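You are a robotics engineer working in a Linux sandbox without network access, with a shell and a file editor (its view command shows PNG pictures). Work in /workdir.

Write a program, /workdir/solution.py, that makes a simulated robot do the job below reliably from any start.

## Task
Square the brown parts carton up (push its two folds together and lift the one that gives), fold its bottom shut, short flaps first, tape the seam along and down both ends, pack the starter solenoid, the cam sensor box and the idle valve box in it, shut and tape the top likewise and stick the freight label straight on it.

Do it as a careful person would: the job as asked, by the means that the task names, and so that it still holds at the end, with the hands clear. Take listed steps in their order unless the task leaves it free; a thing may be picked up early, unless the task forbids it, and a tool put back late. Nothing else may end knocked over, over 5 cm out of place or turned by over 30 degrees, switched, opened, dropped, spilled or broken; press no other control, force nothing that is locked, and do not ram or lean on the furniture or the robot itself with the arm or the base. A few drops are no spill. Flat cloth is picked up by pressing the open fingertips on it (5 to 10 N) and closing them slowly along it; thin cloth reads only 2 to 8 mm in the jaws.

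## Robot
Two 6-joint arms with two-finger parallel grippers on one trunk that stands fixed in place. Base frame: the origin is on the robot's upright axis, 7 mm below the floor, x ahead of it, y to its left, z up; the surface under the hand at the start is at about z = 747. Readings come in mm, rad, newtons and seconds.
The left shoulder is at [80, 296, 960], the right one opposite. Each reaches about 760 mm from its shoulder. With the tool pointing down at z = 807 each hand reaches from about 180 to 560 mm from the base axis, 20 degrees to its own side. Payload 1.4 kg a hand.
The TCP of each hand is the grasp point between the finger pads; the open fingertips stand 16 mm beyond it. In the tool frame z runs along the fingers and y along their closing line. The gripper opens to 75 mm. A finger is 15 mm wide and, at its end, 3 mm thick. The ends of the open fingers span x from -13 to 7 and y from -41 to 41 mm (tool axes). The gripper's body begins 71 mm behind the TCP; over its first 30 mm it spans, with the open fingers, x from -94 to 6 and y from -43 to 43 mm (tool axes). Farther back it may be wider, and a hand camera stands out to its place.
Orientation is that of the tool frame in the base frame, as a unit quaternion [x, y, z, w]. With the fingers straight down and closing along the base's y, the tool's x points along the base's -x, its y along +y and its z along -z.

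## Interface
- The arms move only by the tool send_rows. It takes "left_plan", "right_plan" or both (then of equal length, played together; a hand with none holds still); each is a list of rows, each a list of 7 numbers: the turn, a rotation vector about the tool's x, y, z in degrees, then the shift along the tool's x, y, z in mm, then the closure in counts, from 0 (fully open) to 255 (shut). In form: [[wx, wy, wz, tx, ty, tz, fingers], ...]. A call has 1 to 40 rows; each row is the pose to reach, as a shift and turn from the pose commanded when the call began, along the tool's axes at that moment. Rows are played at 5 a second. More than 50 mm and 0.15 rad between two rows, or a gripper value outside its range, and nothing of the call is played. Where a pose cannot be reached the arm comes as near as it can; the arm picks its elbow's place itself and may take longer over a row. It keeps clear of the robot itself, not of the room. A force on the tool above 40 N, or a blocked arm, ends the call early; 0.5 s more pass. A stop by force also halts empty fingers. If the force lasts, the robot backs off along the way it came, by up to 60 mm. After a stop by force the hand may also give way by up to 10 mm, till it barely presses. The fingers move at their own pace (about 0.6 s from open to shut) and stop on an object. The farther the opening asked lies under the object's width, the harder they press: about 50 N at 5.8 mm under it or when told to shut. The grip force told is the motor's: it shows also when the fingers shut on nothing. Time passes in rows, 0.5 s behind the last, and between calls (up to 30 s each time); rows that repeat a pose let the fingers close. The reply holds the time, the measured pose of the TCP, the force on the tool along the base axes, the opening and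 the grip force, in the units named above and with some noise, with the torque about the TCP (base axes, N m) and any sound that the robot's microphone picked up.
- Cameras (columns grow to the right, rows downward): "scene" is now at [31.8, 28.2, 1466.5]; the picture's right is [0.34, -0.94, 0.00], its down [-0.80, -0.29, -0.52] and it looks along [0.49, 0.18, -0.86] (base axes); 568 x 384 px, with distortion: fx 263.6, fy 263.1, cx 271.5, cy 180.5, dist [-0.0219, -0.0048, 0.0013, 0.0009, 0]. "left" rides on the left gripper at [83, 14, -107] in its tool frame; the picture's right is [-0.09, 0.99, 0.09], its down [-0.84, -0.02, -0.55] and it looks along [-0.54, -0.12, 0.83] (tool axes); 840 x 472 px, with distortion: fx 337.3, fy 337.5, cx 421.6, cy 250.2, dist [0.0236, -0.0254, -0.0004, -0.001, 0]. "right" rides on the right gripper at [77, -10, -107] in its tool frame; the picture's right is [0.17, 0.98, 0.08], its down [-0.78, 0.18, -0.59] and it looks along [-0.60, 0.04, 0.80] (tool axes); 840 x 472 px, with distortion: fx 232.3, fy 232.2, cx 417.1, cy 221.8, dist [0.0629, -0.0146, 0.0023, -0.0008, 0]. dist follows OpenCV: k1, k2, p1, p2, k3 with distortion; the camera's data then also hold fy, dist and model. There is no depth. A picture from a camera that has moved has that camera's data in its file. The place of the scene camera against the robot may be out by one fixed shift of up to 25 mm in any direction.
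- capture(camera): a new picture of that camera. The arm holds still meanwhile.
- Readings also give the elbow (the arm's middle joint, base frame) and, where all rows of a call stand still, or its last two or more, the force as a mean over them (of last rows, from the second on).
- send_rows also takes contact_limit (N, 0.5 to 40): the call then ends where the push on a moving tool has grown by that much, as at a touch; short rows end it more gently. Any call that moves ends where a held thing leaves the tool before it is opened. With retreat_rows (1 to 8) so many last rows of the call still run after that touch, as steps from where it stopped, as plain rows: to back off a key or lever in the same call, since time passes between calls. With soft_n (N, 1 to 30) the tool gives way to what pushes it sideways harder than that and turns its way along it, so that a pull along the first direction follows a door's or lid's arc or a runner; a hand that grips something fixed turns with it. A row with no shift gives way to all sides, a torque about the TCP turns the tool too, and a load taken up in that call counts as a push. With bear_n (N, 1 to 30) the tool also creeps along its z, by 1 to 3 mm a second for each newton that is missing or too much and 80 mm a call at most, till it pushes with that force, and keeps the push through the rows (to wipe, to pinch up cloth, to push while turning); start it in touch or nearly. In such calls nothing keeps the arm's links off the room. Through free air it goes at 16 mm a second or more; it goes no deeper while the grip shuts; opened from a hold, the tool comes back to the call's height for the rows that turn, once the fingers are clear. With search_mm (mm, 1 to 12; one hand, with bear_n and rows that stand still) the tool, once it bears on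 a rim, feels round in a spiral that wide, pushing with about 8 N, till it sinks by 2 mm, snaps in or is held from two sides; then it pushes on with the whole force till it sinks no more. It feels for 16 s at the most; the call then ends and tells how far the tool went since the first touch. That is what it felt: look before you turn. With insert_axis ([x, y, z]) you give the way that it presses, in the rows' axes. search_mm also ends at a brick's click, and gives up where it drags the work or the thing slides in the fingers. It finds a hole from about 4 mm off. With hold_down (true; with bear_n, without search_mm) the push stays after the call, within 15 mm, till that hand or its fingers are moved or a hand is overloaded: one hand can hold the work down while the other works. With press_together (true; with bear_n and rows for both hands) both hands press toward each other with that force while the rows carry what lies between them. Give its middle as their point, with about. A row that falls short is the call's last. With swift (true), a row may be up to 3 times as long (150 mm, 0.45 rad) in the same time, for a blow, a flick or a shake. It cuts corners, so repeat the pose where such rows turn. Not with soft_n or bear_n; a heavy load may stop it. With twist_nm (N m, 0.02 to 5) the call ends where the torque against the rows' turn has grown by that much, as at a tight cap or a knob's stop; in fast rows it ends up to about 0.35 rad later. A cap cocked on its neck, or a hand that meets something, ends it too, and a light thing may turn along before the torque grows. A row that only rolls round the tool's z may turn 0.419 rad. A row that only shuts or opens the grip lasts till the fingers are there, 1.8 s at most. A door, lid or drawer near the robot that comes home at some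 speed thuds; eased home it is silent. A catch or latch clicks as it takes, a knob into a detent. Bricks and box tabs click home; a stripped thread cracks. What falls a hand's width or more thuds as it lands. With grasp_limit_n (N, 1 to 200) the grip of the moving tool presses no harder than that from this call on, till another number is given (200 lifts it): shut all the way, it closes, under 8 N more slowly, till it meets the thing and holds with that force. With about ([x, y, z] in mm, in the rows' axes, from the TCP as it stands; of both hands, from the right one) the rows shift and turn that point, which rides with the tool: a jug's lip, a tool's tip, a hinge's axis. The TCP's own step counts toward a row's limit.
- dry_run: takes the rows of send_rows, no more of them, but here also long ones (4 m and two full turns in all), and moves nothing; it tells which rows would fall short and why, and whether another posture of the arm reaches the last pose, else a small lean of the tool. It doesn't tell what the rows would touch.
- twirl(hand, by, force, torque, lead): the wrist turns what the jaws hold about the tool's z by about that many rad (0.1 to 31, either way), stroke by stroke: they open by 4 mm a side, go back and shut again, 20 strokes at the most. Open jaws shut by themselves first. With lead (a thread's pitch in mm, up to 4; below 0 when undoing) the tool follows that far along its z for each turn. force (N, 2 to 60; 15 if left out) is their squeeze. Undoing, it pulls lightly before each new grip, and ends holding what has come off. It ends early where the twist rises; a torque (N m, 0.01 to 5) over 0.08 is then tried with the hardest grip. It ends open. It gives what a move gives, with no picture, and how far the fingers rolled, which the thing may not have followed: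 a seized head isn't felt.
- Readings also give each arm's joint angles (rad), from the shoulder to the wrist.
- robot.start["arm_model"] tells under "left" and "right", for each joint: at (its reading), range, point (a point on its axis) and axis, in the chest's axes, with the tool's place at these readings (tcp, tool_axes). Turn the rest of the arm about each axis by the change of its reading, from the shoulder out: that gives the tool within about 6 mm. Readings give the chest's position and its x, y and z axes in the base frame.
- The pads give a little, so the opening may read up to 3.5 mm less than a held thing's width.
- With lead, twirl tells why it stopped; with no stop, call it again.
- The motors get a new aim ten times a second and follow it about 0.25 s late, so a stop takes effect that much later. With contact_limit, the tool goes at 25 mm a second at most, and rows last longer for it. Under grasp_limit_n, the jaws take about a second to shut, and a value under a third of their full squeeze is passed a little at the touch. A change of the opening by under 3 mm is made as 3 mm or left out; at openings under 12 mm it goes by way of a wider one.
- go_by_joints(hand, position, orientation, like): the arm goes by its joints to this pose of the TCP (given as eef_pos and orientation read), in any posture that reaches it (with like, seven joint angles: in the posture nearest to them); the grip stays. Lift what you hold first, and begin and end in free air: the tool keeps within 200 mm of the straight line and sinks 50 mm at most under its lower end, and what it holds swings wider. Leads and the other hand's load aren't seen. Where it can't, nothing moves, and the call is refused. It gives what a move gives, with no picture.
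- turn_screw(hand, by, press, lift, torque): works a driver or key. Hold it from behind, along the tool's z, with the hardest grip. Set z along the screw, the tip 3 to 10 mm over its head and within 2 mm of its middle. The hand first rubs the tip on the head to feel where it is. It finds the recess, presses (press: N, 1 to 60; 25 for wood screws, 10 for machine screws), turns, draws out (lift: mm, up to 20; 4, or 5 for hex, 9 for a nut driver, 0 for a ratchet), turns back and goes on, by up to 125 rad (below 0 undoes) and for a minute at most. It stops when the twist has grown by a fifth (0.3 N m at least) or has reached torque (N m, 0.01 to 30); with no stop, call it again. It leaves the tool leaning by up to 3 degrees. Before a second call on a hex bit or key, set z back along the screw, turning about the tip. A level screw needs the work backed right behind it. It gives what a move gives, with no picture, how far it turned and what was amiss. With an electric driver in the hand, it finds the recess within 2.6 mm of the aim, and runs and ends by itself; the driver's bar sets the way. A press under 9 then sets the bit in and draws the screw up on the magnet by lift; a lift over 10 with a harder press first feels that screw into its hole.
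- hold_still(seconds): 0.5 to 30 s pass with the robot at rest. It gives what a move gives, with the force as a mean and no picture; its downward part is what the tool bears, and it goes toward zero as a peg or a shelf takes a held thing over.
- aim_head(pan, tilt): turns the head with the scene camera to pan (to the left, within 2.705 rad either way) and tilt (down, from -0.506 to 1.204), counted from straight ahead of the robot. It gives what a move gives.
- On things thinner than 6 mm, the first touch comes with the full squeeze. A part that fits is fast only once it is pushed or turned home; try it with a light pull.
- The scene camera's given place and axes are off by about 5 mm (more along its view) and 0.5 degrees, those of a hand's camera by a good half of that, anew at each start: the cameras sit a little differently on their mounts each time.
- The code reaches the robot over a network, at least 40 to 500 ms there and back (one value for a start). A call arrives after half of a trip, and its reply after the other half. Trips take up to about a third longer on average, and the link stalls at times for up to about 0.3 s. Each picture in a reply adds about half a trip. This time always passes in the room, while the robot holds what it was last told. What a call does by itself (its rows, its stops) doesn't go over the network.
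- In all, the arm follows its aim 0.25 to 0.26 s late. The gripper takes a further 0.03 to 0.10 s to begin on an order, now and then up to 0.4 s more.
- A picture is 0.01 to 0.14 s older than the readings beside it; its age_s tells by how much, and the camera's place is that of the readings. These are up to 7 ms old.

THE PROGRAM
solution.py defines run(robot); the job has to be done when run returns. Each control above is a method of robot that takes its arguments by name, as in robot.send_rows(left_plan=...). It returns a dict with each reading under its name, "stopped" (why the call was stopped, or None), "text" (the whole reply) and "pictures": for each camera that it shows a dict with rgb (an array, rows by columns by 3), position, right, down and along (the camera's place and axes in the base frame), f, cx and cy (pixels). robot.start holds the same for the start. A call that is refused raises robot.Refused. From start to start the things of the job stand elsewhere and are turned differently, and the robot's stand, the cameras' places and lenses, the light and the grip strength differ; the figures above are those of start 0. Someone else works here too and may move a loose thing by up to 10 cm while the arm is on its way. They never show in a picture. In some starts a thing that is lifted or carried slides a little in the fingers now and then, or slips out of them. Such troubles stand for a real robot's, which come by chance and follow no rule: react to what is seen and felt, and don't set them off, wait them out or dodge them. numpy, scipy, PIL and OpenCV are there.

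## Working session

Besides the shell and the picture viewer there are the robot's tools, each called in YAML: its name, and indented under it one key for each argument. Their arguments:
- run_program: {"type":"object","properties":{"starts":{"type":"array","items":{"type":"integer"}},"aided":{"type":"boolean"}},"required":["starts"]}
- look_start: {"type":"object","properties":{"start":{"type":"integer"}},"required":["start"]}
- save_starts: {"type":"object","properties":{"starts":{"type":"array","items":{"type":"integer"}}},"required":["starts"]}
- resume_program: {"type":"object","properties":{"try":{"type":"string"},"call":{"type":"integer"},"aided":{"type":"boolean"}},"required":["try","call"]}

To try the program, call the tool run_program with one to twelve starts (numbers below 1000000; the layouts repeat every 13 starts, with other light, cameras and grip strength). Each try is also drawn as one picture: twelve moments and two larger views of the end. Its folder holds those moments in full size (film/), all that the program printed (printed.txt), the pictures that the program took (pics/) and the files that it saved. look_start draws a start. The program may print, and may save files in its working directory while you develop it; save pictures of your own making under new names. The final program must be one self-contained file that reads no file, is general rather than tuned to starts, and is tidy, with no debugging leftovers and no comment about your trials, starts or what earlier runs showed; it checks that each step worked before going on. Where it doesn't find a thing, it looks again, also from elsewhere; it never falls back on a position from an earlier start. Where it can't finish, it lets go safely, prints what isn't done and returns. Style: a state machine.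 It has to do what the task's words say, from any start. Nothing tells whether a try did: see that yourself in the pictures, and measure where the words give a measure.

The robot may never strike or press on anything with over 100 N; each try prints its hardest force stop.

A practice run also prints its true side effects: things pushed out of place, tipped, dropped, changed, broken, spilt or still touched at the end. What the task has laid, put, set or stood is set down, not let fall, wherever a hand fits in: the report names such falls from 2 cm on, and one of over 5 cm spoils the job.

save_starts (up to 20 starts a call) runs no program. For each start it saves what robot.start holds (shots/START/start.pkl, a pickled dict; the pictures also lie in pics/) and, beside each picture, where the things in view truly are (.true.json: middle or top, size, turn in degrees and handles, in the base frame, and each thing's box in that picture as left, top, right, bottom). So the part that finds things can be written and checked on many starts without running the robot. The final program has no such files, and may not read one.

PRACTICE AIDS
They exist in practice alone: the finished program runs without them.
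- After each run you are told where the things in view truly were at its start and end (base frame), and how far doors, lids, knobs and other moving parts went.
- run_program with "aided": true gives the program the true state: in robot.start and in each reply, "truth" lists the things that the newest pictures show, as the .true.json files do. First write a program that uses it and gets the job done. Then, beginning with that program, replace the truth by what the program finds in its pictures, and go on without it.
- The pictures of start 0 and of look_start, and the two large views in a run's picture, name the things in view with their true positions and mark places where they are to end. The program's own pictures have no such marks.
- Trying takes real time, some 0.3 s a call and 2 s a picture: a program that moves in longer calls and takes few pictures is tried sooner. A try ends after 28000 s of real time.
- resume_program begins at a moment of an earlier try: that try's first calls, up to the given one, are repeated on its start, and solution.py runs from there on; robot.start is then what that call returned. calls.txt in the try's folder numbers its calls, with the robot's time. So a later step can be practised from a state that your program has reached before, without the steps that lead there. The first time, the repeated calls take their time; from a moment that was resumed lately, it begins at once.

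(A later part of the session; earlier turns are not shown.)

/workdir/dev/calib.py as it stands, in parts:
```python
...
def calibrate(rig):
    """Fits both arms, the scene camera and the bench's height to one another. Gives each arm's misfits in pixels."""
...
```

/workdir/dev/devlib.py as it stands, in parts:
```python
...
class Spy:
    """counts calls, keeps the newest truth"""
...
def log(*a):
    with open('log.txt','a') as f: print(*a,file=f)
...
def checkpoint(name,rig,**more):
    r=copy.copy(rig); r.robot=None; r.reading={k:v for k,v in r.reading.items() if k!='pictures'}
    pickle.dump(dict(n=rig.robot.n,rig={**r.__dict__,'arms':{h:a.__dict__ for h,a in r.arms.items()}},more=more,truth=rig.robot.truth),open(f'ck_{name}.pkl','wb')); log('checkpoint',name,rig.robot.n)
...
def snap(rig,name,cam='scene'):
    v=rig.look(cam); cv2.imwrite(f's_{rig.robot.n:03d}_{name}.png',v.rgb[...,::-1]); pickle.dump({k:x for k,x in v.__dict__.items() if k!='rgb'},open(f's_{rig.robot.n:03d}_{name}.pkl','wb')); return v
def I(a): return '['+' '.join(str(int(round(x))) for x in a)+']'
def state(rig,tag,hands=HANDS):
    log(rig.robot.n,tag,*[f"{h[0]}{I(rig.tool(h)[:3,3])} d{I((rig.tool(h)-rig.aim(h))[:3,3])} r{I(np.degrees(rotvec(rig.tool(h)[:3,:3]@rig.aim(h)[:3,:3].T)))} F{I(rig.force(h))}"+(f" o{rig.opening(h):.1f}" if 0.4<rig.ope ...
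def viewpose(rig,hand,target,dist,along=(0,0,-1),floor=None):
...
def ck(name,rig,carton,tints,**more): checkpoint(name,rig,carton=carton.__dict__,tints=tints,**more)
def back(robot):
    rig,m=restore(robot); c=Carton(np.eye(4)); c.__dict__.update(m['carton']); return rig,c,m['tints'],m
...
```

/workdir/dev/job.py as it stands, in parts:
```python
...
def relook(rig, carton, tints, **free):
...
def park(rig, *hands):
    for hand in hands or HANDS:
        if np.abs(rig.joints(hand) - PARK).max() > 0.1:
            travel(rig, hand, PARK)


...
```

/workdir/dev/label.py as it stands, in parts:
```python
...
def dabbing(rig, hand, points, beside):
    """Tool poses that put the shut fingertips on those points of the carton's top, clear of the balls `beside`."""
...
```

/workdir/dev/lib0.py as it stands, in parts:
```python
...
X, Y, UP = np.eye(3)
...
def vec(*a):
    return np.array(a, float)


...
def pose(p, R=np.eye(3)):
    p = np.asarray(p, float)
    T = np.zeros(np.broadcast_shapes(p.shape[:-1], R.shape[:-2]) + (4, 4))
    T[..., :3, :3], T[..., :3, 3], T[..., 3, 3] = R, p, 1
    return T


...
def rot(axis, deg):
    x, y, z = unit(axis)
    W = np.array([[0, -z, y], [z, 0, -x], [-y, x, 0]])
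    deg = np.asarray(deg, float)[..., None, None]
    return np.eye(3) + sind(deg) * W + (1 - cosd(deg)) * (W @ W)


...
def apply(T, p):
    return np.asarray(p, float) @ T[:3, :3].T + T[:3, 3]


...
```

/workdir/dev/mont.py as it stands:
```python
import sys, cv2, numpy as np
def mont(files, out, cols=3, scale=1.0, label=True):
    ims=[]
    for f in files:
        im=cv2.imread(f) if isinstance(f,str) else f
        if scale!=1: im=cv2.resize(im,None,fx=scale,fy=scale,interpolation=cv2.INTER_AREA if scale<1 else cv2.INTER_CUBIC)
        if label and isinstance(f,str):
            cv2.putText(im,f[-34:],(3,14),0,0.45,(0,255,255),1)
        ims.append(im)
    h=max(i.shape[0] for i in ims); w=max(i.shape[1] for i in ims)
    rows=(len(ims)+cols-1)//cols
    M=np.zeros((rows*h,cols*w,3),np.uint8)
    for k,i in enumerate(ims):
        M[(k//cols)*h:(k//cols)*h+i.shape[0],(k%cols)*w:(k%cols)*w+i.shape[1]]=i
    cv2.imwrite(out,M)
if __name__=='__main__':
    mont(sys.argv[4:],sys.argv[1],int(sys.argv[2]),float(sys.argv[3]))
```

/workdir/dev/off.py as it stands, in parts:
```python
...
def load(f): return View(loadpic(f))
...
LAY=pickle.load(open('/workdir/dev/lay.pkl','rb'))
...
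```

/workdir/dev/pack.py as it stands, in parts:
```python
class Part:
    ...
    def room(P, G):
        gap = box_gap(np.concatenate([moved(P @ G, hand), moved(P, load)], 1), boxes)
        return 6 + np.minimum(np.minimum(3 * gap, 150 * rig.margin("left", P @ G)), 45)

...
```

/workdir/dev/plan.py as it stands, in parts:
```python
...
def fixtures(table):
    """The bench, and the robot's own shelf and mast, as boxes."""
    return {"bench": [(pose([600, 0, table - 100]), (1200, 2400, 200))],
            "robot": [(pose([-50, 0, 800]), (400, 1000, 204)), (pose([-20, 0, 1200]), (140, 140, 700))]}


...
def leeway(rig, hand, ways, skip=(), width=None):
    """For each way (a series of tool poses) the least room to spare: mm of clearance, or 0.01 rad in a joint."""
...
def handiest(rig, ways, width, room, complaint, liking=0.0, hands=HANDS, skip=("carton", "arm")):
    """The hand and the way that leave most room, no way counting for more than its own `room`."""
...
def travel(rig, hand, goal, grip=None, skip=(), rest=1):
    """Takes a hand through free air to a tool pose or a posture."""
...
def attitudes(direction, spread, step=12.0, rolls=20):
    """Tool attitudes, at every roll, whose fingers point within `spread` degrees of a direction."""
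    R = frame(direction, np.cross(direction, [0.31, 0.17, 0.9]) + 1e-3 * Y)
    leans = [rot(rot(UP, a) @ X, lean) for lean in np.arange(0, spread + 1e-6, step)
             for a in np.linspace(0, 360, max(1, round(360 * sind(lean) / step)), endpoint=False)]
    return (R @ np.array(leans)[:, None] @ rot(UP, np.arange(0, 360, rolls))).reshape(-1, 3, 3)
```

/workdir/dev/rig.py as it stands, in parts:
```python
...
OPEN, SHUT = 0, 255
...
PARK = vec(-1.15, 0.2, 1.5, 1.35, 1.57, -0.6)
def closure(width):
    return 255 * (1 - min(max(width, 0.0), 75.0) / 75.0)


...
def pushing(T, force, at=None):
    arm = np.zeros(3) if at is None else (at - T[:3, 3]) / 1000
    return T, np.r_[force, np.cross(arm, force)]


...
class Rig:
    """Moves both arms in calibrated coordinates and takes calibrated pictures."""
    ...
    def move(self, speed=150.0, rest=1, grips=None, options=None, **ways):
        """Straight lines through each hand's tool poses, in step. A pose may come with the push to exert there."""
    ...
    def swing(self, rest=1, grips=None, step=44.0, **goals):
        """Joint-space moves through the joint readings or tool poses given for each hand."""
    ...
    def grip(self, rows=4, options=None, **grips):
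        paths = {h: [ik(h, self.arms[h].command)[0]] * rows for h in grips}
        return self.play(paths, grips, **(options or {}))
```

resume_program:
  try: "073_start8"
  call: 467
  aided: true

```text
start 8: the program ran to its end; ended at 1108 s after 8 calls; force stops 0; side effects: wj label is still touched; picture: runs/076_start8/film.png
truly, at the start (base frame, mm): brown parts carton middle [378.0, -123.0, 734.0], turned -96.0 degrees; starter solenoid middle [320.0, 281.0, 756.0], turned 68.0 degrees; brown parts carton inside top [334.0, -118.0, 816.0], turned -96.0 degrees; cam sensor box middle [309.0, 148.0, 752.0], turned 46.0 degrees; idle valve box middle [412.0, 137.0, 757.0], turned 110.0 degrees; freight label middle [549.0, 137.0, 808.0], turned -69.0 degrees; brown parts carton left wall middle [382.0, -88.0, 741.0], turned to 2.0 degrees (shut 90.0, open 0.0); brown parts carton front bottom flap middle [287.0, -113.0, 734.0], turned to 0.0 degrees (shut 90.0, open 0.0); brown parts carton left bottom flap middle [295.0, -79.0, 741.0], turned to 0.0 degrees (shut 90.0, open 0.0); brown parts carton back wall middle [362.0, -282.0, 744.0], turned to 178.0 degrees (shut 90.0, open 0.0); brown parts carton front top flap middle [469.0, -132.0, 734.0], turned to 0.0 degrees (shut 90.0, open 0.0); brown parts carton left top flap middle [469.0, -97.0, 741.0], turned to 0.0 degrees (shut 90.0, open 0.0); brown parts carton back bottom flap middle [271.0, -272.0, 744.0], turned to 0.0 degrees (shut 90.0, open 0.0); brown parts carton back top flap middle [453.0, -291.0, 744.0], turned to 0.0 degrees (shut 90.0, open 0.0); label feeder middle [574.0, 146.0, 770.0], turned -69.0 degrees; red tape gun middle [470.0, -464.0, 761.0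], turned -20.0 degrees
truly, at the end (base frame, mm): brown parts carton middle [533.0, -17.0, 785.0], turned -39.0 degrees; freight label middle [453.0, -109.0, 908.0], turned -126.0 degrees; brown parts carton back top flap middle [456.0, -113.0, 835.0], turned to 90.3 degrees (shut 90.0, open 0.0); brown parts carton left top flap middle [422.0, -34.0, 832.0], turned to 90.0 degrees (shut 90.0, open 0.0); brown parts carton front top flap middle [507.0, -49.0, 835.0], turned to 90.3 degrees (shut 90.0, open 0.0); brown parts carton back wall middle [430.0, -145.0, 785.0], turned to 90.1 degrees (shut 90.0, open 0.0); brown parts carton left wall middle [390.0, -8.0, 785.0], turned to 89.9 degrees (shut 90.0, open 0.0); brown parts carton left bottom flap middle [422.0, -34.0, 738.0], turned to 89.7 degrees (shut 90.0, open 0.0); label feeder middle [574.0, 146.0, 770.0], turned -69.0 degrees; leaflet middle [776.0, -247.0, 865.0], turned -92.0 degrees; red tape gun middle [435.0, -463.0, 761.0], turned 46.0 degrees
truly, parts that move: brown parts carton left wall turns from 90 (shut) to 0 (open) degrees: 2 at the start, 2 to 89.9 on the way, 89.9 at the end; brown parts carton front bottom flap turns from 90 (shut) to 0 (open) degrees: 0 at the start, 0 to 0 on the way, 0 at the end; brown parts carton left bottom flap turns from 90 (shut) to 0 (open) degrees: 0 at the start, 0 to 89.7 on the way, 89.7 at the end; brown parts carton back wall turns from 90 (shut) to 0 (open) degrees: 178 at the start, 90.1 to 178 on the way, 90.1 at the end; brown parts carton front top flap turns from 90 (shut) to 0 (open) degrees: 0 at the start, 0 to 90.3 on the way, 90.3 at the end; brown parts carton left top flap turns from 90 (shut) to 0 (open) degrees: 0 at the start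, 0 to 90 on the way, 90 at the end; brown parts carton back bottom flap turns from 90 (shut) to 0 (open) degrees: 0 at the start, 0 to 90 on the way, 90 at the end; brown parts carton back top flap turns from 90 (shut) to 0 (open) degrees: 0 at the start, 0 to 90.3 on the way, 90.3 at the end
```

```bash
cd /workdir; ./show2 225 120
```

```text
19.04 right 30 30
470 ('at', [], [549.0, 137.0, 808.0], -69.0, 0) r[512 118 832] d[-1 2 3] r[0 0 0] F[-2 -2 1] o61.8 W=89.9 bt=90 ft=90 lt=90 |[533 -17 785] y-39 t90
473 ('up', [], [542.0, 132.0, 880.0], -69.0, 44) r[512 118 924] d[-1 1 -5] r[0 0 0] F[0 0 -1] W=89.9 bt=90 ft=90 lt=90 |[533 -17 785] y-39 t90
475 ('over', [], [454.0, -109.0, 909.0], -126.0, 43) r[432 -80 950] d[1 2 2] r[0 0 0] F[-1 0 0] W=89.9 bt=90 ft=90 lt=90 |[533 -17 785] y-39 t90
checkpoint over 475
handiest:raise Failed(complaint) < dabbing:return handiest(rig, ways, 0.0, np.minimum(room, 22), "the label is ou < main:W=dabbing(rig,o,apply(P,[[30,0,0]]+[[x,y,0] for x in (38,0,-38) for y  Failed('the label is out of reach')
```

View /tmp/m.jpg

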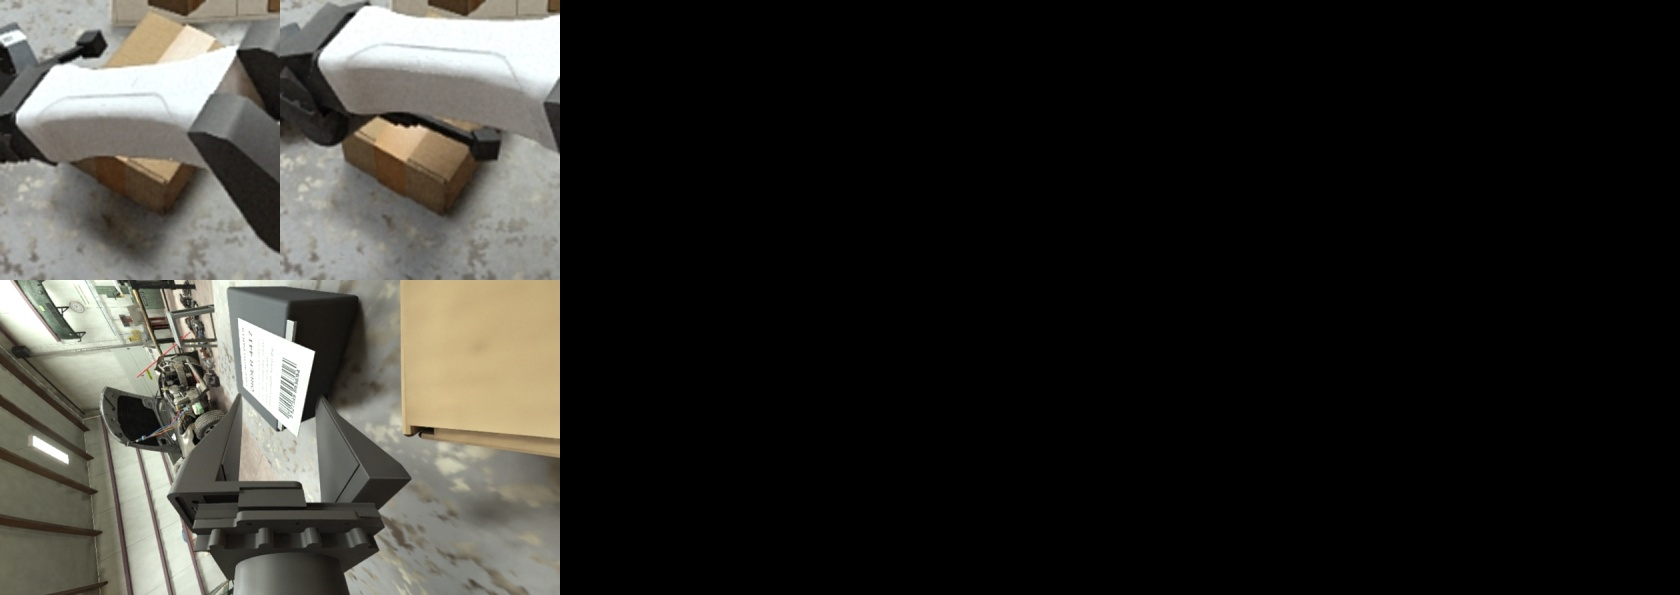

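```bash
cd /workdir; cat > dev/e45.py <<'E'
def main(robot):
    rig,c,tints,m=back(robot); keep={k:m[k] for k in 'ABG'}; P,E,G=m['P'],m['E'],m['GL']; h,o='right','left'
    def rep(tag,cam='left'):
        snap(rig,'w' if cam=='scene' else 'v',cam); t=rig.robot.truth['freight label']; state(rig,(tag,rig.heard,t['centre'],t['yaw'],t['tilt']),[h])
    T=viewpose(rig,o,P[:3,3]+20*UP,330,vec(-.3,-1,-.35)); log(leeway(rig,o,T[None,None]))
    travel(rig,o,T,OPEN); rep('over')
    ahead=P[:3,0]
    rig.move(speed=50,rest=2,**{h:pose(60*UP+24*ahead)@E@G})
    rig.move(speed=40,rest=2,**{h:pose(30*UP+8*ahead)@E@G}); rep('30')
    rig.move(speed=40,rest=2,**{h:E@G}); rep('0')
    rig.grip(**{h:closure(14)}); rep('open')
    rig.move(speed=40,**{h:[pose(-30*ahead)@E@G]}); rep('off')
    rig.move(speed=40,**{h:[pose(-45*ahead+40*UP)@E@G]}); rep('off')
    park(rig,o)
    W=dabbing(rig,h,apply(P,[[x,y,0] for x in (38,0,-38) for y in (-18,18)]),vec(0,0,0,0)[None])
    travel(rig,h,pose(40*UP)@W[0],SHUT)
    rig.move(speed=90,**{h:[k for T in W for k in (pose(25*UP)@T,T,pushing(T,-8*UP),pushing(T,-8*UP),T,pose(25*UP)@T)]}); rep('dabbed',h)
    park(rig); rep('end','scene'); relook(rig,c,tints); ck('labelled',rig,c,tints,P=P,**keep)
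E
./b dev/e45.py runs/076_start8/ck_over.pkl | tail -4
```

```text
fake: [-15.]
handiest right 22 [ 0.  0. -1.]
seen [495 -83 787] -36 moved [0 0 0] 88 [90 90 90 90] [90 90 90 90] 1.0 
checkpoint labelled 496 46.8 s
```

```bash
cd /workdir; sed -i 's/T=viewpose(rig,o,P\[:3,3\]+20\*UP,330,vec(-.3,-1,-.35))/T=viewpose(rig,o,P[:3,3]+20*UP,340,vec(-.6,-1,-.4),floor=860)/' dev/e45.py; ./b dev/e45.py runs/076_start8/ck_over.pkl | tail -4
```

```text
fake: [9.8]
handiest right 22 [ 0.  0. -1.]
seen [495 -83 787] -36 moved [0 0 0] 88 [90 90 90 90] [90 90 90 90] 1.0 
checkpoint labelled 496 47.2 s
```

resume_program:
  try: "076_start8"
  call: 475
  aided: true

```text
start 8: the program ran to its end; ended at 1159 s after 21 calls; force stops 0; side effects: none; picture: runs/077_start8/film.png
truly, at the start (base frame, mm): brown parts carton middle [378.0, -123.0, 734.0], turned -96.0 degrees; starter solenoid middle [320.0, 281.0, 756.0], turned 68.0 degrees; brown parts carton inside top [334.0, -118.0, 816.0], turned -96.0 degrees; cam sensor box middle [309.0, 148.0, 752.0], turned 46.0 degrees; idle valve box middle [412.0, 137.0, 757.0], turned 110.0 degrees; freight label middle [549.0, 137.0, 808.0], turned -69.0 degrees; brown parts carton left wall middle [382.0, -88.0, 741.0], turned to 2.0 degrees (shut 90.0, open 0.0); brown parts carton front bottom flap middle [287.0, -113.0, 734.0], turned to 0.0 degrees (shut 90.0, open 0.0); brown parts carton left bottom flap middle [295.0, -79.0, 741.0], turned to 0.0 degrees (shut 90.0, open 0.0); brown parts carton back wall middle [362.0, -282.0, 744.0], turned to 178.0 degrees (shut 90.0, open 0.0); brown parts carton front top flap middle [469.0, -132.0, 734.0], turned to 0.0 degrees (shut 90.0, open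 0.0); brown parts carton left top flap middle [469.0, -97.0, 741.0], turned to 0.0 degrees (shut 90.0, open 0.0); brown parts carton back bottom flap middle [271.0, -272.0, 744.0], turned to 0.0 degrees (shut 90.0, open 0.0); brown parts carton back top flap middle [453.0, -291.0, 744.0], turned to 0.0 degrees (shut 90.0, open 0.0); label feeder middle [574.0, 146.0, 770.0], turned -69.0 degrees; red tape gun middle [470.0, -464.0, 761.0], turned -20.0 degrees
truly, at the end (base frame, mm): brown parts carton middle [531.0, -17.0, 785.0], turned -39.0 degrees; freight label middle [462.0, -115.0, 837.0], turned -127.0 degrees; red tape gun middle [435.0, -463.0, 761.0], turned 46.0 degrees
truly, parts that move: brown parts carton left wall turns from 90 (shut) to 0 (open) degrees: 2 at the start, 2 to 89.9 on the way, 89.9 at the end; brown parts carton front bottom flap turns from 90 (shut) to 0 (open) degrees: 0 at the start, 0 to 90 on the way, 90 at the end; brown parts carton left bottom flap turns from 90 (shut) to 0 (open) degrees: 0 at the start, 0 to 0 on the way, 0 at the end; brown parts carton back wall turns from 90 (shut) to 0 (open) degrees: 178 at the start, 90.1 to 178 on the way, 90.1 at the end; brown parts carton front top flap turns from 90 (shut) to 0 (open) degrees: 0 at the start, 0 to 90.3 on the way, 90.2 at the end; brown parts carton left top flap turns from 90 (shut) to 0 (open) degrees: 0 at the start, 0 to 90 on the way, 89.9 at the end; brown parts carton back bottom flap turns from 90 (shut) to 0 (open) degrees: 0 at the start, 0 to 90 on the way, 90 at the end; brown parts carton back top flap turns from 90 (shut) to 0 (open) degrees: 0 at the start, 0 to 90.3 on the way, 90.2 at the end
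```

```bash
cd /workdir; ./show2 235 110
```

```text
[9.8]
STOP 476 stopped in row 23 (left hand): the arm was blocked (arm near the other arm); the commanded pose is now the measured one
477 ('over', [], [454.0, -109.0, 908.0], -126.0, 44) r[432 -81 950] d[1 2 1] r[0 0 0] F[0 0 0] W=89.9 bb=90 fb=90 bt=90 ft=90 lt=90 rt=90 |[533 -17 785] y-39 t90
480 ('30', [], [467.0, -119.0, 863.0], -127.0, 27) r[439 -85 892] d[1 2 4] r[0 0 0] F[0 -1 0] W=89.9 bb=90 fb=90 bt=90 ft=90 lt=90 rt=90 |[533 -17 785] y-39 t90
482 ('0', [], [465.0, -117.0, 848.0], -127.0, 0) r[434 -81 863] d[3 2 5] r[1 0 0] F[0 0 1] W=89.9 bb=90 fb=90 bt=90 ft=90 lt=90 rt=90 |[533 -17 785] y-39 t90
484 ('open', [], [464.0, -116.0, 846.0], -127.0, 2) r[435 -81 864] d[3 1 6] r[0 0 0] F[0 0 0] o14.2 W=89.9 bb=90 fb=90 bt=90 ft=90 lt=90 rt=90 |[532 -17 785] y-39 t90
486 ('off', [], [462.0, -115.0, 838.0], -127.0, 1) r[408 -65 863] d[0 0 5] r[0 0 0] F[-2 -1 0] o14.2 W=89.9 bb=90 fb=90 bt=90 ft=90 lt=90 rt=90 |[531 -17 785] y-39 t90
488 ('off', [], [462.0, -115.0, 838.0], -127.0, 1) r[396 -56 899] d[0 0 1] r[0 0 0] F[0 1 0] o14.2 W=89.9 bb=90 fb=90 bt=90 ft=90 lt=90 rt=90 |[531 -17 785] y-39 t90
handiest right 22 [ 0.  0. -1.]
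493 ('dabbed', [], [462.0, -115.0, 837.0], -127.0, 0) r[455 -73 878] d[0 3 -2] r[0 1 0] F[0 0 0] W=89.9 fb=90 bt=90 ft=90 lt=90 |[531 -17 785] y-39 t90
495 ('end', [], [462.0, -115.0, 837.0], -127.0, 0) r[176 -612 1005] d[4 -3 -1] r[0 0 0] F[0 0 0]  |[531 -17 785] y-39 t90
seen [495 -82 787] -36 moved [-1 1 0] 88 [90 90 90 90] [90 90 90 90] 0.77  |[531 -17 785] y-39 t90
checkpoint labelled 496
```

View /tmp/m.jpg

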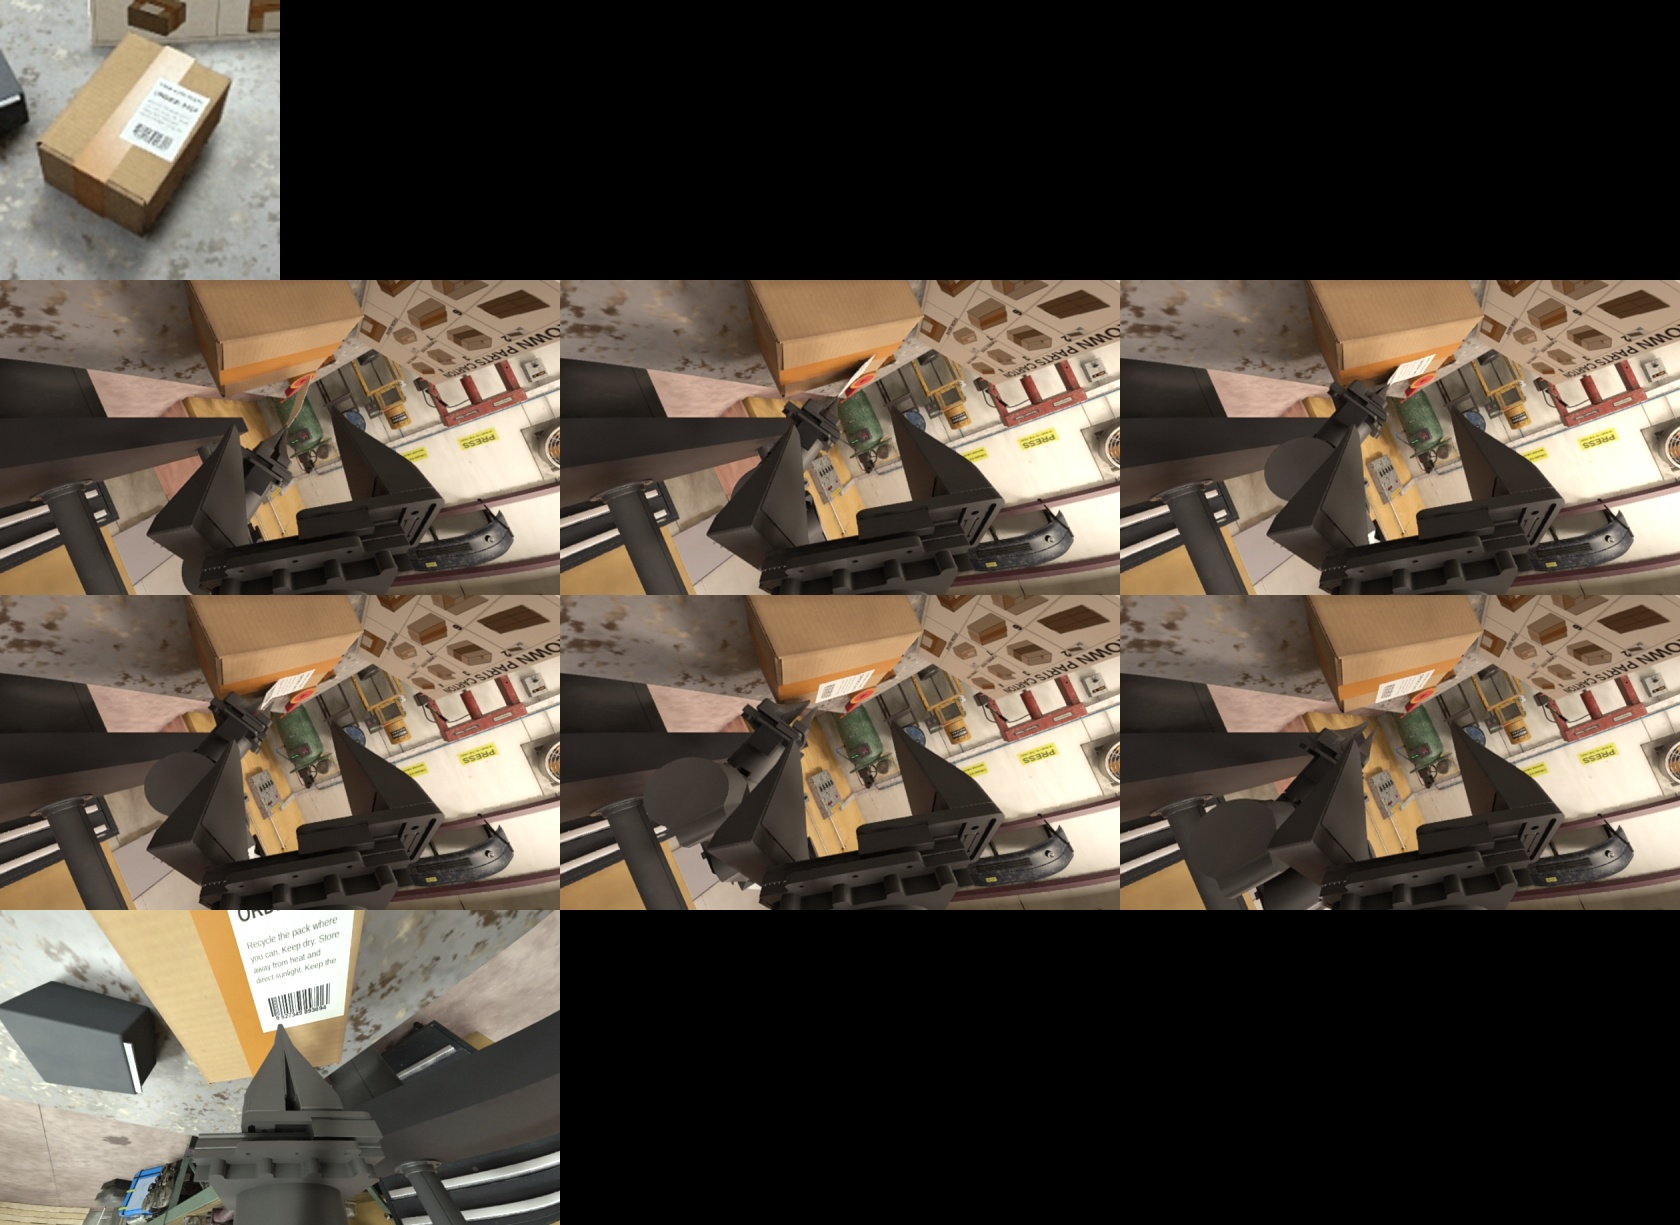

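```bash
cd /workdir; cat > /tmp/t2.py <<'E'
exec(open('/workdir/dev/off.py').read())
seen={}
for f in glob.glob('shots/*/pics/*.true.json'):
    s=int(f.split('/')[1])
    for t in json.load(open(f))['things']:
        if t['name'] in('leaflet','red tape gun') or not any(k in t['name'] for k in ('carton','solen','box','label')): seen.setdefault((t['name'],s%13),set()).add((*t['centre'][:2],t['yaw'],*t['size']))
for k in sorted(seen): print(k,*[I(x) for x in seen[k]])
for L in range(13): print(L,[ (k[:4],I(LAY[L][k]['centre'][:2]),LAY[L][k]['yaw']) for k in ('leaflet','red tape gun') if k in LAY[L]],end='; ')
E
python3 /tmp/t2.py; ls runs | grep -v start8 | tr '\n' ' '
```

```text
('leaflet', 2) [622 -489 -123 420 193 265]
('red tape gun', 1) [402 -538 16 307 125 58]
('red tape gun', 2) [241 -475 2 307 125 58]
('red tape gun', 3) [463 -455 56 307 125 58]
('red tape gun', 7) [454 -516 42 307 125 58]
('red tape gun', 8) [470 -464 -20 307 125 58]
0 []; 1 []; 2 [('red ', '[241 -475]', 2.0)]; 3 []; 4 []; 5 []; 6 []; 7 []; 8 [('red ', '[470 -464]', -20.0)]; 9 []; 10 []; 11 []; 12 []; 002_start1 005_start1 005_start17 023_start11 024_start11 
```

```bash
cd /workdir; cat > dev/e46.py <<'E'
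def main(robot):
    rig=Rig(Spy(robot)); globals()['RIG']=rig
    rig.swing(left=PARK,right=PARK); rig.robot.aim_head(pan=-0.1,tilt=1.05); snap(rig,'raw'); m=calibrate(rig); log({h:(len(x),round(max(x),1)) for h,x in m.items()},rig.table,rig.scene_error)
    rig.room=fixtures(rig.table)
    rig.robot.aim_head(pan=-0.7,tilt=1.0); snap(rig,'r')
    rig.robot.aim_head(pan=-0.1,tilt=1.05); snap(rig,'m')
    checkpoint('cal',rig); T=dict(rig.robot.truth)
    for k,t in T.items():
        if 'size' in t and 'centre' in t and k not in ('carton','freight label'): rig.room[k]=[(pose([t['centre'][0]+7,t['centre'][1],rig.table+t['size'][2]/2],rot(UP,t['yaw'])),t['size'])]
    for k,h,up in (('starter solenoid','left',120),('cam sensor box','left',120),('idle valve box','left',120),('red tape gun','right',150)):
        if k not in T: continue
        R=attitudes(-UP,24,12,30); W=pose(vec(*T[k]['centre'][:2],rig.table+up),R)[:,None]
        try: _,w=handiest(rig,W,75,25,'x',-10*R[:,2,2],[h],()); travel(rig,h,w[0],rest=3); snap(rig,k[:3],h)
        except Failed as e: log(k,e)
    park(rig); rig.robot.aim_head(pan=2.5,tilt=-0.4)
E
./b dev/e46.py
```

```text
(no output)
```

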